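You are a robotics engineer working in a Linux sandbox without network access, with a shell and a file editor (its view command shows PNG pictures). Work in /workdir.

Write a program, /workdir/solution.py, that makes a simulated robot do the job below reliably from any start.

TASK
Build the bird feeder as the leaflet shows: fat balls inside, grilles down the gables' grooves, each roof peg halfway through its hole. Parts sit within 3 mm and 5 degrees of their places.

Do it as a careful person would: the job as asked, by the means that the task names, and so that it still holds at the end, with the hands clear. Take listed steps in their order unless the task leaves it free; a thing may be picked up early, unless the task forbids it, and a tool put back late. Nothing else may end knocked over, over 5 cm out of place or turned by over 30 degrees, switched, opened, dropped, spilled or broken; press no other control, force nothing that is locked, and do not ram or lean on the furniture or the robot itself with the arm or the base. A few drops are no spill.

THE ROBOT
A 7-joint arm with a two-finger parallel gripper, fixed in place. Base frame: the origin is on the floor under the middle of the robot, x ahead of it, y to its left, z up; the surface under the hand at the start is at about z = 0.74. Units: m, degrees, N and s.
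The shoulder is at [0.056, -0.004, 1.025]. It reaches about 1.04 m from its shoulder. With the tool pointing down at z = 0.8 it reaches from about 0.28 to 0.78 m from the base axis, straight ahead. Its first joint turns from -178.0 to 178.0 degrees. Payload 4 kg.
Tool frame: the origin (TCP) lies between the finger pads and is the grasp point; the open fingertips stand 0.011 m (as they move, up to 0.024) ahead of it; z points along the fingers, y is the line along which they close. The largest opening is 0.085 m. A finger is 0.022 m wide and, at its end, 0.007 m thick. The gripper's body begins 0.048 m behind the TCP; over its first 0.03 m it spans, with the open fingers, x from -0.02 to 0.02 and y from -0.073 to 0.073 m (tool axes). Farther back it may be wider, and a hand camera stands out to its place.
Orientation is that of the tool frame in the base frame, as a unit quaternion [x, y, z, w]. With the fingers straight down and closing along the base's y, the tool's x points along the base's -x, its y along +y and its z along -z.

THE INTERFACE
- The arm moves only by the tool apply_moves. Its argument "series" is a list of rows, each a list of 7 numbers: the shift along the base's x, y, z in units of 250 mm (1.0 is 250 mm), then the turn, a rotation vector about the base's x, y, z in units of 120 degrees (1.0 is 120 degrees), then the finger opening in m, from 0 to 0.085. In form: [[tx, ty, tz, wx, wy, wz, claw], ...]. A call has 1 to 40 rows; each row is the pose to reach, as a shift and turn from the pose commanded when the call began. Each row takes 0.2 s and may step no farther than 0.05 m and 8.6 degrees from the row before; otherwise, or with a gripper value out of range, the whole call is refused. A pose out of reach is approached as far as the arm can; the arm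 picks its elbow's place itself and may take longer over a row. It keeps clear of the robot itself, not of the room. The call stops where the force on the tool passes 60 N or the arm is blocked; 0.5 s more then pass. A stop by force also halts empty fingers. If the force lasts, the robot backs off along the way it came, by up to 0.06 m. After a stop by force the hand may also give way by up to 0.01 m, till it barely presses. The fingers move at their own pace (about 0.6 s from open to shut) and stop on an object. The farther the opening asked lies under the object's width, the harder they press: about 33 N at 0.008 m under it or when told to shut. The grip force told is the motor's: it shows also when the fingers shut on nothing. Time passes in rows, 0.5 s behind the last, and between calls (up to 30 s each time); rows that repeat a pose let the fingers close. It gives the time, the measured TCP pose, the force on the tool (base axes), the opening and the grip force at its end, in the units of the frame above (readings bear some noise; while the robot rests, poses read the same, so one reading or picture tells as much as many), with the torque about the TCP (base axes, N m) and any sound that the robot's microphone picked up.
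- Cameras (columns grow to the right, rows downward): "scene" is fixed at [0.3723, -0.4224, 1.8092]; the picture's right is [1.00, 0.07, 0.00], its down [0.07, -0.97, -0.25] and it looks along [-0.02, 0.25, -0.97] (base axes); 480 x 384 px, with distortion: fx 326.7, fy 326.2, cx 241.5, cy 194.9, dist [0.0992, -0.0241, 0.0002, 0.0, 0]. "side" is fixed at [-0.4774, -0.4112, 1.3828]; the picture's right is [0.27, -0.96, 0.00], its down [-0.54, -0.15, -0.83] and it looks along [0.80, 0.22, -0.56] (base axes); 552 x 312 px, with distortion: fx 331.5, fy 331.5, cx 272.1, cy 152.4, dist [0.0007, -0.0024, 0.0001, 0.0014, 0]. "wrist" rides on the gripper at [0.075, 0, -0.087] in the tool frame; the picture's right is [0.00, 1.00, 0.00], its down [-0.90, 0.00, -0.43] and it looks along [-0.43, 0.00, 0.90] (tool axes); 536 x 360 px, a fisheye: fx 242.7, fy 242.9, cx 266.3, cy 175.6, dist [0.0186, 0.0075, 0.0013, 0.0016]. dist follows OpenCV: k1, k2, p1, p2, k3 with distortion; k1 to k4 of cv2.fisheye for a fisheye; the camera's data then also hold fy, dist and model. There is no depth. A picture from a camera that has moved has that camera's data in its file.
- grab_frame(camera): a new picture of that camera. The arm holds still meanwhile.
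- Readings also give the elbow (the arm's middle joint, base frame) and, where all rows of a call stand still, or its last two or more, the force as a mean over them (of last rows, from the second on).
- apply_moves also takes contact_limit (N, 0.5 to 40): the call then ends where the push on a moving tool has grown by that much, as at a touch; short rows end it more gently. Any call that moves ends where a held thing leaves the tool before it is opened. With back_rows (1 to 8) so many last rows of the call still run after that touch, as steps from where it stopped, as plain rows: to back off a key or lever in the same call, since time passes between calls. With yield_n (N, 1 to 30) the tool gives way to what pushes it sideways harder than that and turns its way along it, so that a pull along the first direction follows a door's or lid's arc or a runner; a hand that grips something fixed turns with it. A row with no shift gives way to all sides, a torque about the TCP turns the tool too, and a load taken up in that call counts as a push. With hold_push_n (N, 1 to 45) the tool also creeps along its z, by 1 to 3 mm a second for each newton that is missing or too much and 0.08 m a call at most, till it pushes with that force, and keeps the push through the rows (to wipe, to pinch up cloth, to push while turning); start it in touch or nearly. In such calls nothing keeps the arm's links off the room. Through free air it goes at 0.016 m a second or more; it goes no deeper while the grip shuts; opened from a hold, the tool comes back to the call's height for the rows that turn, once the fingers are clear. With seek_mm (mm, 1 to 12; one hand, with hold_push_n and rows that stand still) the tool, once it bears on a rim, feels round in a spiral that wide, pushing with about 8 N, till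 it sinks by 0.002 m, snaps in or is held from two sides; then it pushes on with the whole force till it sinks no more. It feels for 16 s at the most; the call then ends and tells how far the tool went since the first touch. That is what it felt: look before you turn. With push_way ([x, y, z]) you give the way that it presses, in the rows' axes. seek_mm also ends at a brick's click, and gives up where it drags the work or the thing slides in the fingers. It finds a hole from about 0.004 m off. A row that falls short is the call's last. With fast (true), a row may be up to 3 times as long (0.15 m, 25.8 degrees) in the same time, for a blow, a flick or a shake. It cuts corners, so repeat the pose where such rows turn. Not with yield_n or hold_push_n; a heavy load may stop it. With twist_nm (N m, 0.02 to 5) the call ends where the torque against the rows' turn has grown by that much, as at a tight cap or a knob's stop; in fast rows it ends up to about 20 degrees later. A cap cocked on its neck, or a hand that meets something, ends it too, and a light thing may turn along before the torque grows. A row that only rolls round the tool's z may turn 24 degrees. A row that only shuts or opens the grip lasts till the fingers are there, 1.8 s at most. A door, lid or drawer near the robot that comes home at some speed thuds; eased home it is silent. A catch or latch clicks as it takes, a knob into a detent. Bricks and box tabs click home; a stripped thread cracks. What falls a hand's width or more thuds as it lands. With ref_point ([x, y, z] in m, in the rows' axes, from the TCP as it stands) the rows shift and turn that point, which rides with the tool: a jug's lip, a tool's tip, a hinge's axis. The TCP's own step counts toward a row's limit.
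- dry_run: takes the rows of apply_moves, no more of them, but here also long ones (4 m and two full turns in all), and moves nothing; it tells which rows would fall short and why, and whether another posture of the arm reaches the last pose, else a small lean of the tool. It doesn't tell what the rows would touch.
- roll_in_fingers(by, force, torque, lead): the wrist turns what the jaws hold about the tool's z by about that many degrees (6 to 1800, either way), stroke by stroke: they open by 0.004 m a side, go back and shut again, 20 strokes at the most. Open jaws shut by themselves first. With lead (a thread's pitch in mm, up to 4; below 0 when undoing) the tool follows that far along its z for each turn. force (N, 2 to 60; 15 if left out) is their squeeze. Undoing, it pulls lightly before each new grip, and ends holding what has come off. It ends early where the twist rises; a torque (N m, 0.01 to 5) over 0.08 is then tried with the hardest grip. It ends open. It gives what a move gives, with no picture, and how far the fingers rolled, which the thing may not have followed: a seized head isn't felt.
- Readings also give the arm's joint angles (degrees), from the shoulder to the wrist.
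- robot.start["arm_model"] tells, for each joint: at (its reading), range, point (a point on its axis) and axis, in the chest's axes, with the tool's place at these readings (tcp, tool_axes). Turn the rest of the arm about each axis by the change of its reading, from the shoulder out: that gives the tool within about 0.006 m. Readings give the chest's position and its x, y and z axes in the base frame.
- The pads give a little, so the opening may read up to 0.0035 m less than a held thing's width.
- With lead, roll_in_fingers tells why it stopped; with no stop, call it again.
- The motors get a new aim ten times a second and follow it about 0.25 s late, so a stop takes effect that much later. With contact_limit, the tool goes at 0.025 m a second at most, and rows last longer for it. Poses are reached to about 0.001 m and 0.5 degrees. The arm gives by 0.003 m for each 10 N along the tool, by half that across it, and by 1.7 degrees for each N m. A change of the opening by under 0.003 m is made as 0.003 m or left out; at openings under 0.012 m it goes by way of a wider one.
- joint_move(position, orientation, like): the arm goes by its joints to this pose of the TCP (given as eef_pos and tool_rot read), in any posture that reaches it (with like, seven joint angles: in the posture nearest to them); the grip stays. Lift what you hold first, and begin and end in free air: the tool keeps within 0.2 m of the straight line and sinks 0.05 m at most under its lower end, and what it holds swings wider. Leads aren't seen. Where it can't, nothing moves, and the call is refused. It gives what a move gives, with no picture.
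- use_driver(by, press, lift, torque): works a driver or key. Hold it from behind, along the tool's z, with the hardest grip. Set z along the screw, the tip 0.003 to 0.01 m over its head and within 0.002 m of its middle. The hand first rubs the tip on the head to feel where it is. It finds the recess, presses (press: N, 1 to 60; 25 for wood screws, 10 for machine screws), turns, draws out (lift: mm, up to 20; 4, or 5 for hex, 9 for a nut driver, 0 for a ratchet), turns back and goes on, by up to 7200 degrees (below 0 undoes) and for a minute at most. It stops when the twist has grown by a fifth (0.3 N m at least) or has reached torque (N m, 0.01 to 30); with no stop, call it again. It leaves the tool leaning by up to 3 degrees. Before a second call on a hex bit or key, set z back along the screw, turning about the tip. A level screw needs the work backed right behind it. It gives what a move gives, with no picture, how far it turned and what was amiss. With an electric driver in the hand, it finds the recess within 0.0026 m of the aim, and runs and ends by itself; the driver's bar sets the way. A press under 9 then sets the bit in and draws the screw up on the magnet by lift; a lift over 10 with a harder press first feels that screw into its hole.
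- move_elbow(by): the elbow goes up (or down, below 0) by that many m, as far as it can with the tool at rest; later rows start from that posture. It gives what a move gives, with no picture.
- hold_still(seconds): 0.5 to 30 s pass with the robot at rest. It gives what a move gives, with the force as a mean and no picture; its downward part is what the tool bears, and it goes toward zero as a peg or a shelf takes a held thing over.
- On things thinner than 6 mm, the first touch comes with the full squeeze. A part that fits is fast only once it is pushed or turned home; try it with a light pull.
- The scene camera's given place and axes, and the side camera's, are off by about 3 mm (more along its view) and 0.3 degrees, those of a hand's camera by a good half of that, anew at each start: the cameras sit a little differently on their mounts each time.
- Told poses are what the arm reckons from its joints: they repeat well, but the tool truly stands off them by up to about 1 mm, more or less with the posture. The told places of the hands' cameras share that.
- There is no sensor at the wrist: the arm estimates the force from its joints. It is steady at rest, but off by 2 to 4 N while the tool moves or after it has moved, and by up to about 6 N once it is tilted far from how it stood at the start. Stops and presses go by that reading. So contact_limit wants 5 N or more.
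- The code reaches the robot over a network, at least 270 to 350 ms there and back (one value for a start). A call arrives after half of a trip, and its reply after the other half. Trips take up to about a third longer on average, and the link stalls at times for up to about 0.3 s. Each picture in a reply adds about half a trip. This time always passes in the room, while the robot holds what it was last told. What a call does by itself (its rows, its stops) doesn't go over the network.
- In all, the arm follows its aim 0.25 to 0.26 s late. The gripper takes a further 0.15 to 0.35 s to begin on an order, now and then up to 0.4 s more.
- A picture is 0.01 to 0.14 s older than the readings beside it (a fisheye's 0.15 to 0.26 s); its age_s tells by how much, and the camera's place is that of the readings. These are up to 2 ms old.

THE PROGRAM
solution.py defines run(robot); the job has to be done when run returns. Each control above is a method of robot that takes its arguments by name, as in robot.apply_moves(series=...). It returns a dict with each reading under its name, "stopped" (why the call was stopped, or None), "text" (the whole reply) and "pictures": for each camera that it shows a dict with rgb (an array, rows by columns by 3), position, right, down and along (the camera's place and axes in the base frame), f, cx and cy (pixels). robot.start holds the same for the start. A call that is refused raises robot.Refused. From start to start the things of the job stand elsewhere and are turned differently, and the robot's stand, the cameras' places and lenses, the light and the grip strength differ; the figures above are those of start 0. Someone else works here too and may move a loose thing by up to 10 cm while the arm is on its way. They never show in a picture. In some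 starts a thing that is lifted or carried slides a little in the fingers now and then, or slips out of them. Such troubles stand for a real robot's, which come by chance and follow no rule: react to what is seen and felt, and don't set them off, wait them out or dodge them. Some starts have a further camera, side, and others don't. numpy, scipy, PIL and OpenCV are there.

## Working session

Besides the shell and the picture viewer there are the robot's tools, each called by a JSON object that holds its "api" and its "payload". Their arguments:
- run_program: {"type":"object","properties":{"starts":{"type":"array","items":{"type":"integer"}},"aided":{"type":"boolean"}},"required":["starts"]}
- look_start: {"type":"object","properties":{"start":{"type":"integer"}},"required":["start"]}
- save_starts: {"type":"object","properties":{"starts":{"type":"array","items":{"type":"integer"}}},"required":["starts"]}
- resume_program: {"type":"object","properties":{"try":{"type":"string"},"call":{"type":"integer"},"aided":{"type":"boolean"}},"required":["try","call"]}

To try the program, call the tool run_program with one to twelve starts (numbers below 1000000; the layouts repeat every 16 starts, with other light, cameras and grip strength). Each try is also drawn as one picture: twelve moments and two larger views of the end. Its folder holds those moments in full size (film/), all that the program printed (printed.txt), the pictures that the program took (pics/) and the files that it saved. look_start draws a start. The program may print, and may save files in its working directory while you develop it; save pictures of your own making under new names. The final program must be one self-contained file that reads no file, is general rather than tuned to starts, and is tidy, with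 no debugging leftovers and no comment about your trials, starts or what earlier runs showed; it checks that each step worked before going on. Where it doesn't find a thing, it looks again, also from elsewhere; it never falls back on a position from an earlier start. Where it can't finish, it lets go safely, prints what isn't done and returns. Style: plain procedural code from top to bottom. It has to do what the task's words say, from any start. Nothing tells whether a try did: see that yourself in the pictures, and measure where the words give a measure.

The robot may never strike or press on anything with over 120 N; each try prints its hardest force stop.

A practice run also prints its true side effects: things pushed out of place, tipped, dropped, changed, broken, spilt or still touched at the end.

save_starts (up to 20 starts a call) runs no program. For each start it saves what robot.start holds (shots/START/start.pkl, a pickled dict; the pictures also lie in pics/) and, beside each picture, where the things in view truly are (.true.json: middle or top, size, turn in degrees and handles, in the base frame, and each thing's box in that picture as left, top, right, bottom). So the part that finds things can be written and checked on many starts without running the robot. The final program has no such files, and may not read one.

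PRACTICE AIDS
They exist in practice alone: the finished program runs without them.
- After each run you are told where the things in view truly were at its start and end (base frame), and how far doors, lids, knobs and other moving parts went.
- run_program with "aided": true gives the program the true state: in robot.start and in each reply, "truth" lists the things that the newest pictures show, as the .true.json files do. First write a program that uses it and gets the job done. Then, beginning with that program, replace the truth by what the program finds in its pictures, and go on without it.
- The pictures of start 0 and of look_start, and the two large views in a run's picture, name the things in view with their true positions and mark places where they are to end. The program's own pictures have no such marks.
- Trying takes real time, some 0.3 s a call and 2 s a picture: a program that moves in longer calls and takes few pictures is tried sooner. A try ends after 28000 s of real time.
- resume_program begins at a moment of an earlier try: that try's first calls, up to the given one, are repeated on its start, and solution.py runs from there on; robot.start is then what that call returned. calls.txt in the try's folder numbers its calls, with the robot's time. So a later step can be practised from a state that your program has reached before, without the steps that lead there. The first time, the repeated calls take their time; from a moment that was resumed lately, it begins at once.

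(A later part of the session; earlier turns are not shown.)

```bash
cd /workdir; cat src/d_motion.py src/e_find.py
```

```text
# ---------------------------------------------------------------- moving the arm

SHOULDER, UPPER_ARM, FOREARM, WRIST = np.array([60.0, 0.0, 1025.0]), 420.8, 314.3, 309.5
FELL_SHORT = "the arm fell short"
PARKED = shift(0, -170, 270) @ facing(270)
LEAFLET_STAND = np.vstack([rectangle(-190, 350, 122, 400, TABLE), rectangle(-190, 350, 270, 400, 235)])
ROOM = [box(-405, 900, -265, 400, -100, TABLE), box(-370, 370, -225, 115, TABLE, BOARD), LEAFLET_STAND,
        apply(shift(-490) @ turn(z=13.9), box(-200, 0, -1100, 600, -100, 900))]


class Trouble(Exception):
    """A step didn't go as planned."""


def angles_of(T):
    """The heading, lean and roll of a tool pose; the heading runs through the turns that the wrist can make."""
    pointing = T[:3, 2]
    axis = np.cross(-Z, pointing)
    swing = axis / (norm(axis) + 1e-9) * np.degrees(np.arccos(np.clip(-pointing[2], -1, 1)))
    heading = bearing(-(turn(*-swing) @ T)[:3, 0])
    wrist = T[:3, 3] - WRIST * pointing
    inward = 270 + wrap(bearing(apply(inv(S.bench), SHOULDER) - wrist) - 270)
    roll, lean, _ = apply(turn(z=-heading), swing)
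    return np.array([inward + wrap(heading - inward), -lean, roll])


def posture(T, reach=716):
    """The joint angles that reach a tool pose with the elbow up, or None if it's too near a limit."""
    B = S.bench @ T
    wrist = B[:3, 3] - WRIST * B[:3, 2] - SHOULDER
    span = norm(wrist)
    if not 250 < span < reach:
        return None
    elbow = np.degrees(np.arccos((span ** 2 - UPPER_ARM ** 2 - FOREARM ** 2) / (2 * UPPER_ARM * FOREARM)))
    shoulder = np.degrees(np.arccos(wrist[2] / span)
                          - np.arccos((UPPER_ARM ** 2 + span ** 2 - FOREARM ** 2) / (2 * UPPER_ARM * span)))
    hand = (turn(z=bearing(wrist)) @ turn(y=shoulder + elbow))[:3, :3].T @ B[:3, :3]
    twist, bend = bearing(hand[:, 2]), np.degrees(np.arccos(np.clip(hand[2, 2], -1, 1)))
    spin = wrap(180 - bearing((-hand[2, 0], hand[2, 1])))
    if not 12 < bend < 112 or abs(twist) > 85 or abs(spin) > 165:
        return None
    return [bearing(wrist), shoulder, 0.0, elbow, -twist, bend, spin]


def read(reply):
    base = shift(*1000 * np.array(reply["eef_pos"]))
    base[:3, :3] = Rotation.from_quat(reply["tool_rot"]).as_matrix()
    S.reply, S.tool, S.width = reply, inv(S.bench) @ base, 1000 * reply["width"]


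def pose_along(steps, T):
    """The pose on a chain of steps that lies nearest to T."""
    poses = [nudge(A, difference(A, B) * share) for A, B in zip(steps, steps[1:])
             for share in np.linspace(0, 1, 2 + int(8 * norm(difference(A, B))))]
    return min(poses, key=lambda P: norm(difference(P, T)))


def move(*targets, opening=None, pace=40.0, rest=0, give=8.0, **options):
    """Goes straight from pose to pose, so many mm a row. Gives None, or why it stopped short.

    S.aim follows the commanded pose; give is how far the arm may be pressed off it."""
    S.opening = S.opening if opening is None else float(np.clip(opening, 0, 85))
    steps = [S.aim]
    for target in targets or [S.aim]:
        start, way = steps[-1], difference(steps[-1], target)
        count = int(max(1, np.ceil(norm(way[:3]) / pace), np.ceil(norm(way[3:]) / min(8, pace / 4))))
        steps += [nudge(start, way * k / count) for k in range(1, count + 1)]
    steps += steps[-1:] * rest
    for first in range(0, len(steps) - 1, 20):
        chain = [S.aim] + steps[first + 1:first + 21]
        rows = [difference(S.bench @ S.aim, S.bench @ T) / (250, 250, 250, 120, 120, 120) for T in chain[1:]]
        read(S.robot.apply_moves(series=[row.tolist() + [S.opening / 1000] for row in rows], **options))
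        error = difference(chain[-1], S.tool)
        if S.reply["stopped"] and "contact_limit" in options and norm(S.reply["ft_force"]) < 45:
            S.aim = pose_along(chain, S.tool)
        elif S.reply["stopped"] or norm(error) > 8:
            note('   short', error, p6(chain[-1])[:3], angles_of(chain[-1]), S.reply['joint angles'], p6(S.tool)[:3], angles_of(S.tool), S.reply['text'][-260:].replace('\n', ' '))
            S.aim = S.tool
        else:
            if norm(error) > min(give, 4): note('   off aim', error, give)
            S.aim = chain[-1] if norm(error) < give else S.tool
            continue
        return S.reply["stopped"] or FELL_SHORT
    return None


def surroundings(without=()):
    """Everything on the bench that the hand must keep clear of."""
    solids = ROOM + S.racks + S.unexplored
    for part in S.parts:
        if part.pose is not None and part is not S.held and not any(part is other for other in without):
            solids = solids + placed(part.pose, part.kind.hulls)
    return obstacle_set(solids)


def carried_solids():
    return hand_solids(S.width) + (placed(S.grip, S.held.kind.hulls) if S.held else [])


def routes(A, B, obstacles):
    """Ways from A to B that keep their distance from everything, the lowest and shortest first."""
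    solids, start, end = carried_solids(), angles_of(A), angles_of(B)
    length = max(norm(B[:3, 3] - A[:3, 3]), 2.5 * norm(end - start), 1.0)
    first, last = (min(15.0, clearance(T, solids, obstacles) - 1.5) for T in (A, B))
    detours = product((0, 20, 45, 75, 110, 150, 200), (0, -50, -100, -160, 50), (0.35, 0.1, 0.0), (0, 1))
    detours = sorted(detours, key=lambda d: 1.5 * d[0] + abs(d[1]) - 20 * d[2] + 70 * d[3])
    for unchecked, (up, aside, slope, upright) in product((0, 0.25), detours):
        rise = np.array([0, aside, up])
        height = max(norm(rise), 2.5 * upright * norm([start[1:], end[1:]], axis=1).max())
        corners = np.array([(0, 0), (slope, 1), (1 - slope, 1), (1, 0)])
        stations = [(a + (b - a) * k / count, k == count) for a, b in zip(corners, corners[1:])
                    for count in [int(np.ceil(norm((b - a) * (length, height)) / 18))] for k in range(1, count + 1)]
        path = []
        for k, ((share, lift), corner) in enumerate(stations):
            angles = (start + share * (end - start)) * (1 - upright * lift * np.array([0, 1, 1]))
            T = shift(*A[:3, 3] + share * (B - A)[:3, 3] + lift * rise) @ facing(*angles)
            gap = clearance(T, solids, obstacles) if posture(T, 728) or k < unchecked * len(stations) else -np.inf
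            if gap < min(15.0, min(first + share * length / 4, last + (1 - share) * length / 4) + lift * abs(aside) / 4):
                break
            path += [T] * int(corner or k % 2 or gap < 25) + [T] * int(corner and gap < 25)
        else:
            yield path


def risen(T, obstacles):
    """A pose itself or, if it reaches in among other things, the nearest free one straight above it."""
    solids = carried_solids()
    if clearance(T, solids, obstacles) > 0.5:
        return T
    return next((P for up in range(10, 140, 10) for P in [shift(z=up) @ T] if clearance(P, solids, obstacles) > 12), T)


def travel(target, opening=None):
    """Takes the hand and what it holds to a pose, clear of everything. Where the arm falls short, it goes another way."""
    obstacles = surroundings()
    if target is not PARKED and not any(routes(risen(S.aim, obstacles), risen(target, obstacles), obstacles)):
        travel(PARKED)
    for skipped in (0, 4, 14):
        A, B = risen(S.aim, obstacles), risen(target, obstacles)
        paths = list(islice(routes(A, B, obstacles), skipped + 1))
        if not paths:
            note('   no way', p6(A)[:3], angles_of(A), p6(B)[:3], angles_of(B), bool(posture(A)), bool(posture(B)), clearance(A, carried_solids(), obstacles), clearance(B, carried_solids(), obstacles))
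            raise Trouble("no free way")
        stopped = move(*[A, A] * (A is not S.aim), *paths[-1], *[B, target] * (B is not target), opening=opening, give=2.0)
        if stopped != FELL_SHORT:
            break
    if stopped:
        raise Trouble(stopped)


def look(camera="wrist"):
    return make_view(S.robot.grab_frame(camera=camera)["pictures"][camera], S.width)


def look_at(point, distance, heading=270, lean=0, roll=0, blockers=()):
    """A wrist picture of a point, from about so far beyond the fingers, as near that way as the arm can stand."""
    obstacles, solids = surroundings(), carried_solids()
    changes = product((0, 40, 90), (0, -25, 25, -50, 50), (0, -12, 12, -25, 25, -38, 38), (0, -12, 12, -25, 25))
    changes = sorted(changes, key=lambda c: norm(np.multiply(c, (0.4, 0.6, 1, 1))))
    poses = (T for screens, (farther, *change) in product((list(blockers), []), changes)
             for T in [shift(*point) @ facing(*np.add((heading, lean, roll), change)) @ shift(-35, 0, -distance - farther)]
             if posture(T) and not hidden(np.array([point]), (T @ MOUNT)[:3, 3], screens, 2)[0]
             and clearance(T, solids, obstacles) > 16)
    for T in islice(poses, 8):
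        if any(routes(risen(S.aim, obstacles), T, obstacles)):
            travel(T)
            return look()
    raise Trouble("no place to look from")


# ---------------------------------------------------------------- finding things

OVERVIEW = [((-60, -90, -10), 200, 180, 0), ((-280, -60, -10), 200, 180, 10), ((-270, -130, -10), 200, 270, -15),
            ((-250, -20, -10), 200, 300, -25), ((0, -170, -10), 170, 270, 0), ((300, -150, -10), 190, 270, 0),
            ((330, -60, -10), 190, 360, 0)]
FLOOR_VIEWS = [((60, 0, 0), 100, 360, 0), ((-40, 0, 0), 100, 360, 15), ((0, 0, 0), 90, 270, -25),
               ((-70, 0, 0), 90, 180, -5), ((50, 0, 0), 110, 180, 30)]
UNEXPLORED = [box(-400, -190, -260, 115, BOARD, 140), box(-400, 560, -260, 115, BOARD, 45)]
NARROW = (2.5, 1.7, 1.2, 0.9, 0.9)


def part_of(kind):
    return Record(kind=kind, pose=None, seat=None, home=None, slot=None, looks=0, last_seen=None, tried=[])


def blockers(part):
    """The planes of all that may hide a part."""
    planes = [planes_of(points) for points in S.racks]
    for other in S.parts:
        pose = S.tool @ S.grip if other is S.held else other.pose
        if other is not part and pose is not None:
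            planes += moved_planes(pose, other.kind.hull_planes)
    return planes


def plainest(kind, T):
    """The same pose of a round part, without any turn about its own round axis."""
    if not kind.round_about:
        return T
    x, z = T[:3, 0] if kind.round_about == "x" else X, T[:3, 2] if kind.round_about == "z" else Z
    y = np.cross(z, x) / norm(np.cross(z, x))
    plain = T.copy()
    plain[:3, :3] = np.c_[x, y, np.cross(x, y)] if kind.round_about == "x" else np.c_[np.cross(y, z), y, z]
    return plain


def settled(kind, T):
    """The nearest pose in which a part rests level on one of its supports."""
    steepest = abs(T[2, :3]).argmax()
    T = nudge(T, np.r_[0, 0, 0, np.degrees(np.cross(T[:3, steepest] * np.sign(T[2, steepest]), Z))])
    return shift(z=min(np.subtract(kind.levels, apply(T, kind.shape.points)[:, 2].min()), key=abs)) @ T


def middle_of(part):
    return apply(part.pose, part.kind.shape.points.mean(axis=0))


def slack_of(kind, T):
    """How far a first guess of a pose may be off."""
    return kind.slack if abs(T[2, 2]) > 0.998 or "z" in kind.round_about else (6, 6, 6, 7, 7, 7)


def guesses_for(kind, views, others, near):
    """First guesses of where a part lies, each with how its score compares to the best one's."""
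    alike = [points for other in others if other.kind.colour == kind.colour for points in placed(other.pose, other.kind.hulls)]
    lists = [likely_places(kind, views, [] if kind is GABLE else alike, S.searches > 0)]
    if near is not None and kind is not BALL:
        lists.append(fallen_places(kind, views, alike, near))
    return [(score / places[0][0], T) for places in lists for score, T in places]


def identify(kind, views, near=None):
    """Gives a pose to as many missing parts of a kind as the views show. Round near, one may lie in any attitude."""
    for part in [part for part in S.parts if part.kind is kind and part.pose is None]:
        others = [other for other in S.parts if other.pose is not None and other is not S.held]
        taken = [planes - (0, 0, 0, 4 if other.kind.colour == kind.colour else 0)
                 for other in others for planes in moved_planes(other.pose, other.kind.hull_planes)] + [planes_of(LEAFLET_STAND)]
        found = []
        for score, guess in guesses_for(kind, views, others, near):
            close = sorted([view for view in views if project(view, guess[:3, 3])[1]],
                           key=lambda view: norm(camera_of(view)[:3, 3] - guess[:3, 3]))[:4]
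            pose, support = best_fit(kind, guess, close, blockers(part), slack_of(kind, guess), tries=6, twins=kind.twins)
            points = apply(pose, kind.shape.points)
            core = 0.5 * (points + points.mean(axis=0))
            overlap = max([(depth_in(planes, core) > 0).mean() for planes in taken], default=0)
            note('   candidate', kind.name, p6(pose), round(score, 2), round(support, 2), round(overlap, 2))
            score /= 1 if near is None else 1 + (norm((pose[:3, 3] - near)[:2]) / 220) ** 2
            if support > 0.36 and overlap < 0.2 and points[:, 2].min() > TABLE - 8:
                found.append((support * np.sqrt(score), plainest(kind, pose)))
        if not found:
            return
        part.pose = max(found, key=lambda entry: entry[0])[1]
        note('found', kind.name, p6(part.pose), off(kind, part.pose))


def set_bench(T):
    """Moves the bench frame to the level pose nearest to T."""
    level = shift(*T[:2, 3]) @ turn(z=bearing(T[:3, 0]))
    S.bench, S.aim, S.tool = S.bench @ level, inv(level) @ S.aim, inv(level) @ S.tool


def find_floor():
    """Takes the hand over the feeder's floor and puts the bench frame there."""
    views = [make_view(picture, S.width) for picture in S.robot.start["pictures"].values()]
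    for attempt in range(4):
        set_bench(floor_guesses(views)[0] if attempt == 0 else inv(S.bench) @ shift(z=776) @ floor_guesses(views)[0])
        over = shift(0, -120, 250) @ facing(270)
        lifted = shift(z=max(0, 250 - S.aim[2, 3])) @ S.aim
        if posture(over) and not move(lifted, shift(*over[:3, 3] - lifted[:3, 3]) @ lifted):
            goal = S.bench @ over
            read(S.robot.joint_move(position=(goal[:3, 3] / 1000).tolist(), like=[float(q) for q in posture(over)],
                                    orientation=Rotation.from_matrix(goal[:3, :3]).as_quat().tolist()))
            S.aim = over
            view = look()
            S.white = board_white(view, np.eye(4))
            if S.white is not None:
                pose, support = fit(FLOOR, np.eye(4), [view], (15, 15, 4, 0.1, 0.1, 4),
                                    widths=(12, 9, 7, 5, 3.5, 2.5, 1.7, 1.2, 0.9))
                note('floor', p6(pose), support)
                if support > 0.5:
                    set_bench(pose)
                    return view
        S.bench, S.aim = shift(z=776), inv(shift(z=776)) @ S.bench @ S.aim
        move(shift(y=(120, -240, 120, 0)[attempt], z=40) @ S.aim)
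        views = [look(), look("scene")]
    raise Trouble("the feeder's floor wasn't found")


def survey():
    """Looks over the whole bench, learns how the wrist camera sits and finds the parts."""
    views = [find_floor()] + [look_at(*entry) for entry in OVERVIEW + FLOOR_VIEWS]
    S.floor.pose = S.floor_measured = calibrate(FLOOR, np.eye(4), views)
    note('calibrated', p6(S.floor.pose), p6(S.mount_error))
    for kind in (ROOF, GABLE, GRILLE, PERCH, BALL, PEG, SEED_CUP, NUT_CUP):
        identify(kind, views[:1 + len(OVERVIEW)])
        if missing(kind):
            search(kind)
        for part in S.parts:
            if part.kind is kind and kind.rack and part.pose is not None:
                part.slot = settled(kind, part.pose)
                S.racks += placed(part.slot, kind.rack)
    S.unexplored = []


def missing(kind):
    return sum(part.kind is kind and part.pose is None for part in S.parts)


def search(kind, near=None):
    """Looks for missing parts of a kind: first round a place, if one is given, then over the whole bench."""
    before = missing(kind)
    rounds = [[((near[0], near[1], -10), 190, heading, 0) for heading in (180, 270, 360)]] if near is not None else []
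    rounds += [OVERVIEW, [((x, y, -10), 190, heading, lean) for x, y, heading, lean in (
        (330, 20, 180, 0), (400, -150, 300, 0), (100, -180, 200, 0), (0, 60, 270, 0), (-150, -190, 340, 0),
        (-330, -180, 200, 0), (-340, 40, 270, -10), (-340, 40, 180, 0))]]
    for places in rounds:
        S.searches += 1
        identify(kind, [look_at(*entry) for entry in places], near)
        if missing(kind) < before:
            return


def locate(part, expected=None):
    """Measures a part from two sides. It counts as level, or as expected, unless it clearly isn't."""
    kind, others = part.kind, blockers(part)
    sides = np.add(kind.sides, ((0, 0), (20, 0), (-20, 8))[part.looks % 3])
    sides, part.looks = sorted(sides, key=lambda side: abs(side[0] - angles_of(S.aim)[0])), part.looks + 1
    distance = 60 + 0.4 * np.ptp(kind.shape.points, axis=0).max()
    views = [look_at(middle_of(part), distance, *side, blockers=others) for side in sides]
    slack, twins = (slack_of(kind, part.pose), kind.twins) if expected is None else (np.minimum(kind.slack, 2.5), ())
    pose = best_fit(kind, part.pose, views, others, slack, twins=twins)[0]
    pose, support = fit(kind, pose, views, np.add(slack, 0.02), pose, others, NARROW)
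    expected = settled(kind, plainest(kind, pose)) if expected is None else expected
    plain, nearly = fit(kind, expected, views, (1.5, 1.5, 1, 0.05, 0.05, 1), None, others, NARROW)
    note('   loose', p6(pose), round(support, 2), 'plain', round(nearly, 2))
    if nearly > 0.88 * support:
        pose, support = plain, nearly
    latest = fit(kind, pose, views[-1:], (1, 1, 1, 0.3, 0.3, 0.3), None, others, NARROW)[1]
    note('located', kind.name, p6(pose), round(support, 2), round(latest, 2), off(kind, pose))
    if support < 0.38 or latest < 0.25:
        lose(part, part.pose)
    part.pose = grooves_forward(pose, views, others) if kind is GABLE else plainest(kind, pose)
    return views


def lose(part, near):
    part.pose, part.seat, part.last_seen = None, None, near[:3, 3]
    raise Trouble(f"the {part.kind.name} isn't where it was")
```

```bash
cd /workdir; cat src/f_handle.py
```

```text
# ---------------------------------------------------------------- taking and fitting parts

FINGER_ROOM = np.array(list(product((-14, 0, 14), (-50, -40, 40, 50), (-25, -10, 5))))
SPOTS = sorted(product(range(-300, 130, 30), (-195, -160, -125), (BOARD,)), key=lambda spot: abs(spot[0] + 90))
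SPOTS += [(x, 0, 0) for x in (0, 45, -45)]
PECKS = np.array([0.35 * np.sqrt(k) * np.array([np.cos(2.4 * k), np.sin(2.4 * k)]) for k in range(18)])


def standing_gables():
    gables = [part for part in S.parts if part.kind is GABLE and part.seat is not None]
    return sorted(gables, key=lambda gable: gable.seat[0, 3])


def seat_pose(kind, seat):
    """Where a seat is now: on the floor, between the gables or in one of them."""
    gables = standing_gables()
    if kind is PEG:
        gable = gables[int(seat[0, 3] > 0)]
        return gable.pose @ inv(gable.seat) @ seat
    if kind in (GRILLE, ROOF):
        height = 100 if kind is GRILLE else 142
        left, right = (apply(inv(S.floor.pose) @ gable.pose, height * Z) for gable in gables)
        return S.floor.pose @ shift(*(left + right) / 2 - height * Z) @ turn(z=bearing(right - left)) @ seat
    return S.floor.pose @ seat


def way_in(kind, seat):
    """For the last stretch: where the hand leaves the part, the way it goes there and where it waits before."""
    pose = seat_pose(kind, seat)
    way = pose[:3, 0] if kind is PEG else -S.floor.pose[:3, 2]
    end = shift(*-kind.short * way) @ pose
    wait = -23 * way + 22 * Z if kind is PEG else (-0.35 * seat[0, 3] * (kind is BALL), 0, kind.entry + 24)
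    return end, way, shift(*wait) @ end


def tilt_of(T):
    return np.degrees(np.arccos(np.clip(-T[2, 2], -1, 1)))


def best_spin(kind, pose, hold, opening, lifts, obstacles, extra=lambda T: 0):
    """Of the equal ways to lay a hold on a part, the handiest one that keeps clear: its cost and its spin."""
    solids, best = hand_solids(opening), (np.inf, None)
    tools = [pose @ spin @ hold for spin in kind.spins]
    options = [(0.35 * tilt_of(T) + 0.02 * abs(angles_of(T)[0] - 270), T, spin)
               for T, spin in zip(tools, kind.spins) if tilt_of(T) < 66 and posture(T)]
    for cost, T, spin in sorted(options, key=lambda option: option[0]):
        if cost > best[0]:
            break
        path = [T, T @ shift(z=-20), T @ shift(z=-45)] + [shift(*lift) @ T for lift in lifts]
        gap = clearance(T, solids, obstacles)
        if gap > 1 and all(posture(P) and posture(shift(y=8) @ P) for P in path):
            gap = min([gap] + [clearance(P, solids, obstacles) for P in path[1:]])
            cost += 3 * max(0, 7 - gap) + extra(T)
            if gap > 1 and cost < best[0]:
                best = cost, spin
    return best


def best_landing(kind, seat, hold, width, obstacles):
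    """The cost and spin of the handiest way to seat a part with this hold."""
    end, way, wait = way_in(kind, seat)
    lifts = [(wait - end)[:3, 3], -(kind.entry + 5) * way, -0.5 * kind.entry * way]
    return best_spin(kind, end, hold, width + 7, lifts, obstacles)


def ways_to_take(part, pose, holds, obstacles, views=()):
    """Those of some grasps by which the hand can take a part from a pose. One that has failed costs more."""
    def risk(T):
        failed = sum(np.exp(-(norm(turn_between(T, tried)) / 25) ** 2) for tried in part.tried)
        return 30 * failed + (60 * clutter(views, apply(T, FINGER_ROOM)) if part.kind is BALL and views else 0)

    plans = []
    for hold, gape in product(holds, (part.kind.gape, part.kind.gape / 2)):
        opening = min(85, hold.width + gape)
        cost, spin = best_spin(part.kind, pose, hold.tool, opening, [35 * Z], obstacles, risk)
        if spin is not None:
            plans.append(Record(cost=hold.cost + cost + 1.5 * (part.kind.gape - gape), hold=hold, spin=spin, opening=opening))
    return plans


def cheapest(plans, landing):
    """The plan that costs least together with its landing, or None if none can land."""
    totals = [plan.cost + landing(plan.hold)[0] for plan in plans]
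    return plans[np.argmin(totals)] if min(totals, default=np.inf) < np.inf else None


def plan_grasp(part, pose, seat, views=()):
    """The handiest grasp that both takes a part from a pose and sets it on a seat, or None."""
    obstacles = surroundings([part])
    return cheapest(ways_to_take(part, pose, part.kind.grasps, obstacles, views),
                    lambda hold: best_landing(part.kind, seat, hold.tool, hold.width, obstacles))


def holding():
    return abs(S.width - S.hold.width) < 5 and S.width > 1.2 and S.reply["finger_force"] > 3


def take(part, plan):
    """Grips a part as planned and lifts it clear."""
    kind, others = part.kind, blockers(part)
    part.tried.append(part.pose @ plan.spin @ plan.hold.tool)
    travel(part.tried[-1] @ shift(z=-45), plan.opening)
    pose, support = fit(kind, part.pose, [look()], (0.7, 0.7, 0.5, 0.2, 0.2, 0.4), None, others, NARROW)
    note('last look', difference(part.pose, pose), round(support, 2), off(kind, pose))
    if 0 < support < 0.3:
        part.tried.pop()
        raise Trouble(f"the {kind.name} has moved")
    tool = pose @ plan.spin @ plan.hold.tool
    if move(tool, pace=5, contact_limit=8) and norm((S.tool - tool)[:3, 3]) > 2.5:
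        move(S.aim @ shift(z=-45), pace=10)
        raise Trouble(f"the hand met something on its way to the {kind.name}")
    move(opening=plan.hold.width - kind.squeeze)
    move(rest=1)
    S.held, S.hold, part.pose = part, plan.hold, pose @ plan.spin
    part.home = part.pose if part.seat is None else part.home
    S.grip = S.grip_taken = shift(*(inv(S.tool) @ tool)[:3, 3] * (1, 0, 1)) @ inv(plan.hold.tool)
    note('gripped', round(S.width, 1), S.reply['finger_force'], difference(S.tool, tool))
    if not holding():
        let_go(plan.opening)
        raise Trouble(f"the fingers missed the {kind.name}")
    part.tried, part.looks = [], 0
    rise, part.seat = 35 + (kind.entry if part.seat is not None else 0), None
    stopped = move(shift(z=rise) @ S.aim, pace=6)
    if stopped:
        raise Trouble(stopped)


def let_go(opening):
    """Opens the fingers and draws them off the part."""
    move(opening=opening)
    move(rest=1)
    S.held = None
    move(S.aim @ shift(z=-20), S.aim @ shift(z=-45), pace=8)


def check_grip(view):
    """Measures how the held part sits in the fingers now. Gives whether it has slid or turned since the last look."""
    kind, tool, others = S.held.kind, tool_of(view), blockers(S.held)
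    shown, whole = (len(visible_edges(kind, tool @ S.grip, view, screens)[0]) for screens in (others, []))
    if shown < 0.7 * whole:
        note('   unseen', kind.name, shown, whole)
        return False
    pose, support = fit(kind, tool @ S.grip_taken, [view], np.add(kind.play, 0.01), tool, others, NARROW)
    slid, better = best_fit(kind, tool @ S.grip, [view], others, kind.sliding, tool, 14) if kind.sliding else (pose, 0)
    note('grip', difference(S.grip_taken, inv(tool) @ pose), round(support, 2), difference(S.grip_taken, inv(tool) @ slid), round(better, 2), off(kind, pose))
    if better > 1.15 * support + 0.03:
        pose, support, S.grip_taken = slid, better, inv(tool) @ slid
    if not holding() or (kind.sliding and support < 0.25):
        raise Trouble(f"the {kind.name} isn't in the fingers as it was")
    before, S.grip = S.grip, inv(tool) @ pose
    change = difference(before, S.grip)
    return norm(change[:3]) > 3 or norm(change[3:]) > 2.5


def swung(angle):
    """The grip of a grille that has swung by so much between the finger pads."""
    return shift(z=11) @ turn(y=angle) @ shift(z=-11) @ S.grip_taken


def swing_seen(view):
    """How far the grille has swung, told by where a gable's green begins beyond its lower corner."""
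    angles = np.arange(-8, 12, 0.25)
    corners = np.array([apply(tool_of(view) @ swung(angle), (84, 0, -40)) for angle in angles])
    green = sample(colour_map(view, "green"), project(view, corners)[0][None])[0]
    note('   swing', angles[np.argmax(np.r_[green[:-1] > 0.5, True])], ''.join(str(int(9 * g)) for g in green[::2]))
    return angles[np.argmax(np.r_[green[:-1] > 0.5, True])]


def measure_swing(level):
    """The camera sees a held grille only edge on, so its corner is shown against the top of a gable."""
    gable = max(standing_gables(), key=lambda gable: (inv(level) @ gable.pose)[0, 3])
    hover = shift(*apply(gable.pose, (-4, 0, 175)) - apply(level, (84, 0, -40))) @ level
    for _ in range(4):
        travel(hover @ inv(S.grip))
        angle = swing_seen(look())
        S.grip = S.grip_taken = swung(angle)
        note('   swung', difference(inv(GRILLE.grasps[0].tool), S.grip), off(GRILLE, S.tool @ S.grip))
        if not holding() or tilt_of(level @ inv(S.grip)) > 22:
            break
        if abs(angle) < 3.5:
            return
    raise Trouble("the grille isn't in the fingers as it was")


def floor_now(views):
    """The floor's pose as the views show it, or as it was if they show too little of it."""
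    others = [planes - (0, 0, 0, 3) for planes in blockers(S.floor)]
    samples = sum(len(visible_edges(FLOOR, S.floor_measured, view, others)[0]) for view in views)
    if samples < 60:
        return S.floor.pose
    pose, support = fit(FLOOR, S.floor_measured, views, (0.8, 0.8, 0.3, 0.04, 0.04, 0.3), None, others, (3.5,) + NARROW)
    note('site', difference(S.floor_measured, pose), round(support, 2), samples)
    if support > 0.4:
        return pose
    pose, better = best_fit(FLOOR, pose, views, others, (25, 25, 0.3, 0.04, 0.04, 6), tries=20)
    note('   site again', difference(S.floor_measured, pose), round(better, 2))
    if samples < 150 or better < max(0.5, 1.5 * support):
        return S.floor.pose
    S.floor_measured = pose
    return pose


def check_site(views):
    """Measures the floor and the standing gables afresh; what is fitted already goes along with the floor."""
    S.floor.pose = floor_now(views)
    for part in S.parts:
        if part.seat is not None:
            part.pose = S.floor.pose @ part.seat
    for gable in standing_gables():
        pose, support = fit(GABLE, gable.pose, views, (0.6, 0.6, 0.4, 0.05, 0.15, 0.4), gable.pose, blockers(gable), NARROW)
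        note('   gable', difference(gable.pose, pose), round(support, 2))
        if support > 0.3:
            gable.pose = pose


def line_up(target, tip, way):
    """Brings the tool to a pose so closely that the tip, given in the tool's frame, is on its line."""
    stopped = move(target, pace=4, contact_limit=8)
    for _ in range(4):
        miss, twist = apply(target, tip) - apply(S.tool, tip), turn_between(S.tool, target) @ way
        miss, twist = miss - (miss @ way) * way, twist * (abs(twist) > 0.2) * (S.held.kind in (PERCH, GRILLE, ROOF))
        if stopped or (norm(miss) < 0.35 and not twist):
            break
        stopped = move(nudge(S.aim, 0.7 * np.r_[miss, twist * way]))
    return stopped


def first_steps(kind, end, way, camera):
    """The poses by which a part gets its first hold. A long part dips one corner in, wiggles it outward into its
    place and is then levelled. A peg leans its gable over a little and circles till that drops onto it."""
    lead = kind.lead_in
    if kind is PEG:
        radii = np.sqrt(np.linspace(0, 1, 50)) * 1.7
        spiral = [(4, r * np.cos(15 * r), r * np.sin(15 * r)) for r in radii]
        return [end @ shift(depth - kind.entry, u, v) for depth, u, v in [(-2, 0, 0)] + spiral + [(4, 0, 0)]]
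    if lead is None:
        return [shift(*-(kind.entry - depth) * way) @ end for depth in (-1.5, min(6, kind.entry - 1))]
    pivot = shift(*np.multiply(lead.corner, (np.sign(apply(inv(end), camera)[0]), 1, 1)))
    side = np.sign(pivot[0, 3])
    wiggles = [(out, lead.wiggle * (-1) ** k) for k, out in enumerate(np.linspace(-3.5, -1, 5)) if lead.wiggle]
    places = [(-lead.margin, 0, -2, lead.tilt)]
    places += [(out, across, lead.depth, lead.tilt) for out, across in [(-lead.margin, 0)] + wiggles + [(lead.push, 0)]]
    places += [(lead.push, 0, lead.depth, 0), (0, 0, lead.depth, 0)]
    return [end @ shift(side * out, across, kind.entry - depth) @ pivot @ turn(y=side * tilt) @ inv(pivot)
            for out, across, depth, tilt in places]


def gable_gives_way(view, seat):
    """Whether a peg pushes its gable over instead of going into it."""
    gable = standing_gables()[int(seat[0, 3] > 0)]
    pose = best_fit(GABLE, gable.pose, [view], blockers(gable), (0.4, 0.4, 0.3, 0.1, 2, 0.3))[0]
    note('   gives', apply(inv(gable.pose) @ pose, 125 * Z) - 125 * Z, off(GABLE, pose))
    return apply(inv(gable.pose) @ pose, 125 * Z)[0] > 2.5


def advance(goal, way, beyond, pace, limit):
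    """Goes along a way till the tool is so far beyond a goal, or meets something. Gives why it stopped short."""
    left = (goal - S.tool)[:3, 3] @ way + beyond
    return move(shift(*left * way) @ S.aim, pace=pace, contact_limit=limit) if left > 1 else None


def put(part, seat):
    """Carries the held part to its seat, feels it in and lets go."""
    kind = part.kind
    spin = best_landing(kind, seat, S.hold.tool, S.hold.width, surroundings())[1]
    if spin is None:
        raise Trouble(f"the {kind.name} can't be fitted as it is held")
    shifted, allowed = True, 0 if kind is PEG else 3
    for attempt, (u, v) in enumerate({"roof peg": 3 * PECKS[:10], "grille": PECKS[:7]}.get(kind.name, PECKS)):
        end, way, wait = way_in(kind, seat)
        if kind is GRILLE:
            measure_swing(end @ spin)
        if attempt == 0 or kind is GRILLE:
            travel(wait @ spin @ inv(S.grip))
            check_grip(look())
        if shifted or attempt % 5 == 0 or kind is GRILLE:
            move(shift(*-(kind.entry + 5) * way) @ end @ spin @ inv(S.grip), pace=5, contact_limit=8)
            view = look()
            check_grip(view)
            check_site([view])
            end, way, _ = way_in(kind, seat)
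        end, hold = end @ (shift(0, u, v) if kind is PEG else shift(u, v)), spin @ inv(S.grip)
        steps = [pose @ hold for pose in first_steps(kind, end, way, (end @ hold @ MOUNT)[:3, 3])]
        tip = apply(inv(hold), kind.tip)
        stopped = line_up(steps[0], tip, way)
        note('   lined', apply(inv(end) @ S.tool, tip) - kind.tip, turn_between(steps[0], S.tool))
        lag = shift(*(S.aim - steps[0])[:3, 3])
        stopped = stopped or move(*[lag @ step for step in steps[1:]], pace=1.5, contact_limit=8 if kind is PEG else 6)
        shifted = False
        if not stopped:
            view = look()
            shifted = swing_seen(view) > 3 if kind is GRILLE else check_grip(view)
            shifted = shifted or (kind is PEG and gable_gives_way(view, seat))
        if not (stopped or shifted):
            advance(end @ hold, way, -4, 3, 9) or advance(end @ hold, way, 8 if kind is PEG else 4, 1, 6)
        left = (end @ hold - S.tool)[:3, 3] @ way
        note('put', attempt, round(left, 2), apply(inv(end) @ S.tool, tip) - kind.tip, turn_between(end @ hold, S.tool), S.reply['ft_force'], bool(stopped), shifted)
        if not holding():
            raise Trouble(f"the {kind.name} left the fingers")
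        allowed += 4 * (left < kind.entry - 4 and kind is not PEG)
        if left < min(allowed, max(3, kind.entry - 4), 15) and not shifted:
            if kind is PEG:
                move(shift(*min(0, left + 1) * way) @ S.aim, pace=2)
            part.pose, part.seat, part.looks = plainest(kind, S.tool @ S.grip), seat, 0
            let_go(S.hold.width + 7)
            return
        move(shift(*-(kind.entry + 4 - left) * way) @ S.aim, pace=4)
    raise Trouble(f"the {kind.name} doesn't go in")


def put_back(part):
    """Sets the held part down where it lay before. A grille that has swung levels itself on the board."""
    hold = S.hold.tool if part.kind is GRILLE else inv(S.grip)
    spin = best_spin(part.kind, part.home, hold, min(85, S.hold.width + 7), [34 * Z], surroundings(),
                     lambda T: 0.2 * norm(turn_between(T, S.aim)))[1]
    part.pose = part.home if spin is None else part.home @ spin
    home = part.pose @ hold
    above = risen(shift(z=34) @ home, surroundings())
    travel(above)
    for u, v in 2 * PECKS[:14]:
        move(shift(u, v) @ above, pace=6)
        advance(home, -Z, 2, 2, 7)
        if part.kind not in (GABLE, GRILLE) or (S.tool - home)[2, 3] < 8:
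            break
    let_go(S.hold.width + part.kind.gape)


def free_stands(part, obstacles):
    """Free poses in which a part can be set down: in a rack of its kind, on the board or on the feeder's floor."""
    kind = part.kind
    others = obstacle_set([points for other in S.parts if other is not part and other.pose is not None
                           for points in placed(other.pose, other.kind.hulls)])
    slots = [other.slot for other in S.parts if other.kind is kind and other.slot is not None]
    poses = [slot @ turn(z=yaw) @ pose for pose, slot, yaw in product(kind.in_rack, slots, (0, 180))]
    yield from (T for T in poses if clearance(T, kind.hulls, others) > 3)
    for stand in kind.stands:
        points = apply(stand, kind.shape.points)
        centred = shift(*-(points.min(axis=0) + points.max(axis=0))[:2] / 2, -points[:, 2].min()) @ stand
        poses = (shift(*spot) @ centred for spot in SPOTS)
        yield from islice((T for T in poses if clearance(shift(z=12) @ T, kind.hulls, obstacles) > 11), 5)


def set_aside(part, seat, views):
    """Moves a part that lies awkwardly to a place from where it can be taken to its seat."""
    kind, obstacles = part.kind, surroundings([part])
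    plans = ways_to_take(part, part.pose, kind.grasps + kind.regrasps, obstacles, views)
    for stand in free_stands(part, obstacles) if plans else ():
        def landing(hold):
            return best_spin(kind, stand, hold.tool, min(85, hold.width + kind.gape), [40 * Z], obstacles)

        plan = cheapest(plans, landing)
        if plan is not None and plan_grasp(part, stand, seat) is not None:
            stand = stand @ landing(plan.hold)[1]
            note('stand', p6(stand), plan.hold.width, round(plan.cost, 1), angles_of(part.pose @ plan.spin @ plan.hold.tool), angles_of(stand @ plan.hold.tool))
            take(part, plan)
            travel(shift(z=40) @ stand @ inv(S.grip))
            check_grip(look())
            part.home = stand
            return put_back(part)
    raise Trouble(f"there is no way to grip the {kind.name}")


def misfit(part):
    """How far a part is off its seat, in mm and degrees. Ways in which its hole or grooves hold it count for less."""
    seat = seat_pose(PEG, part.seat) if part.kind is PEG else S.floor.pose @ part.seat
    free = {"roof peg": (1, 0.5, 0.3), "grille": (0.6, 1, 1)}.get(part.kind.name, 1)
    twins = [np.eye(4)] + [turn(z=180)] * (part.kind is not GABLE)
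    angle = min(norm(turn_between(plainest(part.kind, seat @ twin), part.pose)) for twin in twins)
    return norm((seat - part.pose)[:3, 3] * free), angle


def push_peg(part):
    """Pushes a started peg on with the shut fingers until it is halfway through its hole."""
    end = seat_pose(PEG, part.seat)
    tools = [end @ shift(-28 - 11, 0, fingertip(0) - 5) @ facing(heading) for heading in (0, 180)]
    tool = min([T for T in tools if posture(T)], key=lambda T: norm(turn_between(T, S.aim)))
    way = end[:3, 0]
    start = shift(*-28 * way) @ tool
    travel(shift(z=40) @ start, opening=0)
    move(rest=2)
    stopped = move(start, pace=5, contact_limit=8) or move(tool, pace=1.5, contact_limit=9, rest=2)
    note('pushed', difference(S.tool, tool), S.reply['ft_force'], bool(stopped))
    part.pose = plainest(PEG, shift(*(S.tool - tool)[:3, 3] @ way * way) @ end)
    move(shift(*-8 * way) @ S.aim, shift(*45 * Z - 8 * way) @ S.aim, pace=8)
```

```bash
cd /workdir; cat src/g_run.py; cat build.py tail_log.py tail_droptest.py
```

```text
# ---------------------------------------------------------------- the job

LAST_VIEWS = [((-110, 0, 60), 150, 330, 10), ((0, -60, 40), 150, 270, 25), ((110, 0, 60), 150, 200, 10),
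              ((0, 60, 40), 170, 270, -25)]


def fitted_at(seat):
    return next((part for part in S.parts if part.seat is not None and np.allclose(part.seat, seat)), None)


def splay(views):
    """How much farther apart than their feet the gables' tops stand. A grille that has missed a groove splays them."""
    poses = [best_fit(GABLE, gable.pose, views, blockers(gable), (0.4, 0.4, 0.3, 0.1, 2, 0.3))[0] for gable in standing_gables()]
    note('   splay', round(norm((poses[0] - poses[1]) @ (0, 0, 110, 1)) - 176, 1), [off(GABLE, P) for P in poses])
    return norm((poses[0] - poses[1]) @ (0, 0, 110, 1)) - 176


def sits_right(part, views):
    """Whether a fitted part that was just measured is in its place on the floor."""
    measured = part.pose
    check_site(views)
    part.pose = measured
    distance, angle = misfit(part)
    note('FITTED', part.kind.name, round(distance, 1), round(angle, 1), true_seat(part.kind, part.pose))
    return distance < 2.7 and angle < 4.5 and not (part.kind is GRILLE and splay(views) > 3.5)


def next_loose(kind, seat):
    """The loose part of a kind that lies nearest to a seat; one that has given trouble has to wait."""
    loose = [part for part in S.parts if part.kind is kind and part.seat is None]
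    lost = [part for part in loose if part.pose is None and part.last_seen is not None]
    if lost or all(part.pose is None for part in loose):
        search(kind, lost[0].last_seen if lost else None)
        S.unexplored = []
    found = [part for part in loose if part.pose is not None]
    if not found:
        raise Trouble(f"a {kind.name} wasn't found")
    return min(found, key=lambda part: (part.looks, norm((part.pose - seat)[:2, 3])))


def try_step(kind, seat):
    """Takes one step of the leaflet on from wherever it stands. Gives whether it is done."""
    part = fitted_at(seat) or next_loose(kind, seat)
    views = locate(part, None if part.seat is None else seat_pose(kind, seat))
    if part.seat is not None and sits_right(part, views):
        return True
    if part.seat is not None and part.looks == 1 and kind is not PEG:
        return False
    if part.seat is None or kind is not PEG:
        plan = plan_grasp(part, part.pose, seat, views)
        if plan is None:
            set_aside(part, seat, views)
            return False
        note('plan', round(plan.cost, 1), angles_of(part.pose @ plan.spin @ plan.hold.tool), plan.opening)
        take(part, plan)
        put(part, seat)
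    if kind is PEG:
        push_peg(part)
    return False


def recover():
    """After a trouble: lifts the hand clear, and sets down what it still holds or notes what it has lost."""
    part = S.held
    if part and not holding():
        points = apply(S.tool @ S.grip, np.vstack(part.kind.hulls))
        S.unexplored = [np.vstack([points - 25 * Z, points * (1, 1, 0) + TABLE * Z])]
        S.held, part.pose, part.last_seen = None, None, points.mean(axis=0)
        move(opening=S.hold.width + part.kind.gape, rest=2)
    move(shift(z=np.clip(190 - S.aim[2, 3], 0, 50)) @ S.aim, pace=8, contact_limit=12)
    if S.held:
        put_back(part)


def do_step(kind, seat):
    trouble = None
    for _ in range(10):
        try:
            if trouble:
                recover()
            trouble = None
            if try_step(kind, seat):
                return
        except (Trouble, S.robot.Refused) as error:
            trouble = error
            note('TROUBLE', trouble)
    raise Trouble(trouble or f"a {kind.name} doesn't sit right")


def doubtful_steps():
    """Looks over the finished feeder. Gives the steps whose outer parts don't seem to be in their places any more."""
    views = [look_at(*entry) for entry in LAST_VIEWS]
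    check_site(views)
    doubtful = []
    for kind, seat in LEAFLET:
        if kind in (PERCH, SEED_CUP, NUT_CUP, PEG):
            part, expected = fitted_at(seat), seat_pose(kind, seat)
            pose, support = fit(kind, expected, views, (2, 2, 1, 0.3, 0.3, 1), None, blockers(part))
            note('LAST', kind.name, difference(expected, pose), round(support, 2), true_seat(kind, pose))
            if support < 0.4 or norm((pose - expected)[:3, 3]) > 2.5:
                doubtful.append((kind, seat))
    return doubtful


def clear_away():
    """Sets down whatever the hand still holds and takes the hand well away from the feeder."""
    try:
        recover()
        travel(PARKED, opening=85)
    except (Trouble, S.robot.Refused):
        if S.held:
            advance(shift(z=-300) @ S.aim, -Z, 0, 4, 6)
            let_go(S.hold.width + S.held.kind.gape)
        move(shift(z=80) @ S.aim, pace=8, contact_limit=12)


def run(robot):
    S.robot, S.bench, S.mount_error = robot, shift(z=776), np.eye(4)
    S.floor, S.held, S.racks, S.unexplored, S.searches = part_of(FLOOR), None, [], UNEXPLORED, 0
    S.parts = [S.floor] + [part_of(kind) for kind, _ in LEAFLET]
    read(robot.start)
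    S.aim, S.opening = S.tool, 85.0
    steps = LEAFLET[:]
    try:
        survey()
        for last_round in (False, True):
            while steps:
                checkpoint(*steps[0])
                do_step(*steps[0])
                steps.pop(0)
            steps = [] if last_round else doubtful_steps()
        print("The feeder is built.")
    except (Trouble, robot.Refused) as error:
        print(f"Stopped: {error}. Not done:", ", ".join(kind.name for kind, _ in steps) or "the last check")
    clear_away()
import sys,glob
s=''.join(open(f).read() for f in sorted(glob.glob('/workdir/src/*.py')))
for t in sys.argv[1:]: s+=open(f'/workdir/tail_{t}.py').read()
open('/workdir/solution.py','w').write(s); compile(s,'s','exec'); print(len(s.splitlines()),'lines')


# ---- development logging
import pickle, time, traceback, os
np.set_printoptions(suppress=True, linewidth=220, precision=2)
def p6(T): return np.r_[T[:3, 3], Rotation.from_matrix(T[:3, :3]).as_rotvec(degrees=True)].round(2)
LOG = Record(n=0, last=None, t0=time.time(), pics=0, clock=0)
KINDS = {k.name: k for k in (FLOOR, GABLE, BALL, PERCH, PEG, SEED_CUP, NUT_CUP, GRILLE, ROOF)}
TRUE = {'floor': ('feeder floor', 0), 'gable': ('green gable', -62.5), 'fat ball': ('fat ball', 0), 'perch': ('long perch', 0), 'roof peg': ('short roof peg', 0),
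        'sunflower seed cup': ('sunflower seed cup', 0), 'peanut cup': ('peanut cup', 0), 'grille': ('wire grille', 0), 'roof': ('red feeder roof', 10)}
def note(*a):
    with open('log.txt', 'a') as f: f.write(f'[{LOG.n}/{LOG.pics}] ' + ' '.join(str(x) for x in a).replace('  ', ' ').replace('  ', ' ').replace('[ ', '[').replace(' ]', ']') + '\n')
def true_of(kind, T):
    name, dz = TRUE[kind.name]
    c = [(inv(S.bench) @ shift(*np.array(t['centre']) * 1000) @ turn(z=t['yaw']) @ shift(z=dz), t.get('tilt', 0)) for t in LOG.last or [] if t['name'] == name]
    return min(c, key=lambda P: norm((P[0] - T)[:3, 3])) if c else (None, None)
def off(kind, T):
    P, t = true_of(kind, T)
    return '' if P is None else f'vs truth {(T - P)[:3, 3].round(1)} yaw {wrap(bearing(T[:3, 0]) - bearing(P[:3, 0])):.0f} tilt {t}'
def true_seat(kind, T):
    P, t = true_of(kind, T); F, _ = true_of(FLOOR, np.eye(4))
    return '' if P is None else f'TRUE {P[:3, 3].round(1)} yaw {bearing(P[:3, 0]):.0f} tilt {t} floor {None if F is None else F[:3, 3].round(1)}'
def dump(name='log.pkl', **k):
    with open(name, 'ab') as f: pickle.dump(k, f)
def state():
    return dict(bench=S.bench, mount_error=S.mount_error, white=getattr(S, 'white', None), grip=getattr(S, 'grip', None), aim=S.aim, tool=S.tool, opening=S.opening, width=S.width,
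                held=next((i for i, p in enumerate(S.parts) if p is S.held), None), parts=[(p.kind.name, p.pose, p.seat) for p in S.parts], homes=[p.home for p in S.parts], slots=[p.slot for p in S.parts], hold=getattr(S, 'hold', None), racks=S.racks, floor_measured=getattr(S, 'floor_measured', None))
def checkpoint(kind, seat):
    note('=====', kind.name, seat[:3, 3], 'call', LOG.n, 'real', round(time.time() - LOG.t0), 'cpu', round(time.process_time()), 'clock', LOG.clock)
    dump('check.pkl', call=LOG.n, **state())
class Spy:
    def __init__(self, robot): self.robot = robot; self.start = robot.start; self.Refused = robot.Refused
    def __getattr__(self, name):
        def call(**k):
            r = getattr(self.robot, name)(**k); LOG.n += 1; LOG.clock = r.get('clock', LOG.clock)
            if name == 'grab_frame':
                pic = dict(r['pictures'][k['camera']]); pic['rgb'] = cv2.imencode('.png', pic['rgb'])[1]
                LOG.last = r.get('truth'); LOG.pics += 1
                dump(call=LOG.n, pic=pic, truth=r.get('truth'), **state())
            else:
                q = r.get('joint angles')
                if q is not None and (abs(q[6]) > 168 or q[5] < 8 or abs(q[4]) > 120 or q[3] > 144.5): note('   joints', q, p6(S.aim)[:3], angles_of(S.aim))
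                extra = [l for l in r['text'].split('\n') if 'sound' in l.lower() or 'heard' in l.lower()]
                if extra or (r.get('stopped') and 'as much as was asked' not in r['stopped']): note('   !!', r.get('stopped'), extra and extra[0][:200], r['ft_force'])
                elif r.get('stopped'): note('   stop', r['stopped'][:22], 'of', len(k['series']), 'limit', k.get('contact_limit'), r['ft_force'], r['ft_torque'])
            return r
        return call
real_run = run
def run(robot):
    try: real_run(Spy(robot))
    except Exception:
        note(traceback.format_exc()); print(traceback.format_exc()[-80:])
    note('END real', round(time.time() - LOG.t0), 'cpu', round(time.process_time()), 'clock', LOG.clock)

real_put = put
def put(part, seat):
    if TODO.pop(id(seat), None):
        kind = part.kind
        spin = best_landing(kind, seat, S.hold.tool, S.hold.width, surroundings())[1]
        target = way_in(kind, seat)[2] @ spin @ inv(S.grip)
        obstacles = surroundings()
        A = risen(S.aim, obstacles)
        path = [A] + next(routes(A, risen(target, obstacles), obstacles))
        k = RNG[0].integers(0, max(1, int(0.8 * len(path))))
        keep = S.opening
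        if k: move(*path[:k])
        move(path[k], opening=min(85, S.hold.width + 12), rest=2)
        note('DROP', kind.name, k, len(path), p6(S.tool)[:3])
        S.reply['finger_force'] = 0
        raise Trouble('forced drop')
    real_put(part, seat)
TODO, RNG = {}, []
def real_run(robot):
    S.robot, S.bench, S.mount_error = robot, shift(z=776), np.eye(4)
    S.floor, S.held, S.racks, S.unexplored, S.searches = part_of(FLOOR), None, [], UNEXPLORED, 0
    S.parts = [S.floor] + [part_of(kind) for kind, _ in LEAFLET]
    read(robot.start)
    S.aim, S.opening = S.tool, 85.0
    RNG.append(np.random.default_rng(int(robot.start['pictures']['wrist']['rgb'].sum())))
    survey()
    order, drops = PLANS[RNG[0].integers(len(PLANS))]
    TODO.update({id(LEAFLET[k][1]): True for k in drops})
    for step in order:
        checkpoint(*LEAFLET[step])
        try:
            do_step(*LEAFLET[step])
        except Exception as e:
            note('FAILED', LEAFLET[step][0].name, repr(e) if isinstance(e, Trouble) else traceback.format_exc())
            if step < 2: break
            try: recover()
            except Exception: pass
    clear_away()
PLANS = [((0, 1, 2, 5, 7, 8, 9), (0, 1, 2, 5, 7, 8, 9)), ((0, 1, 8, 9, 10, 11, 12), (8, 9, 10, 11, 12))]
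```

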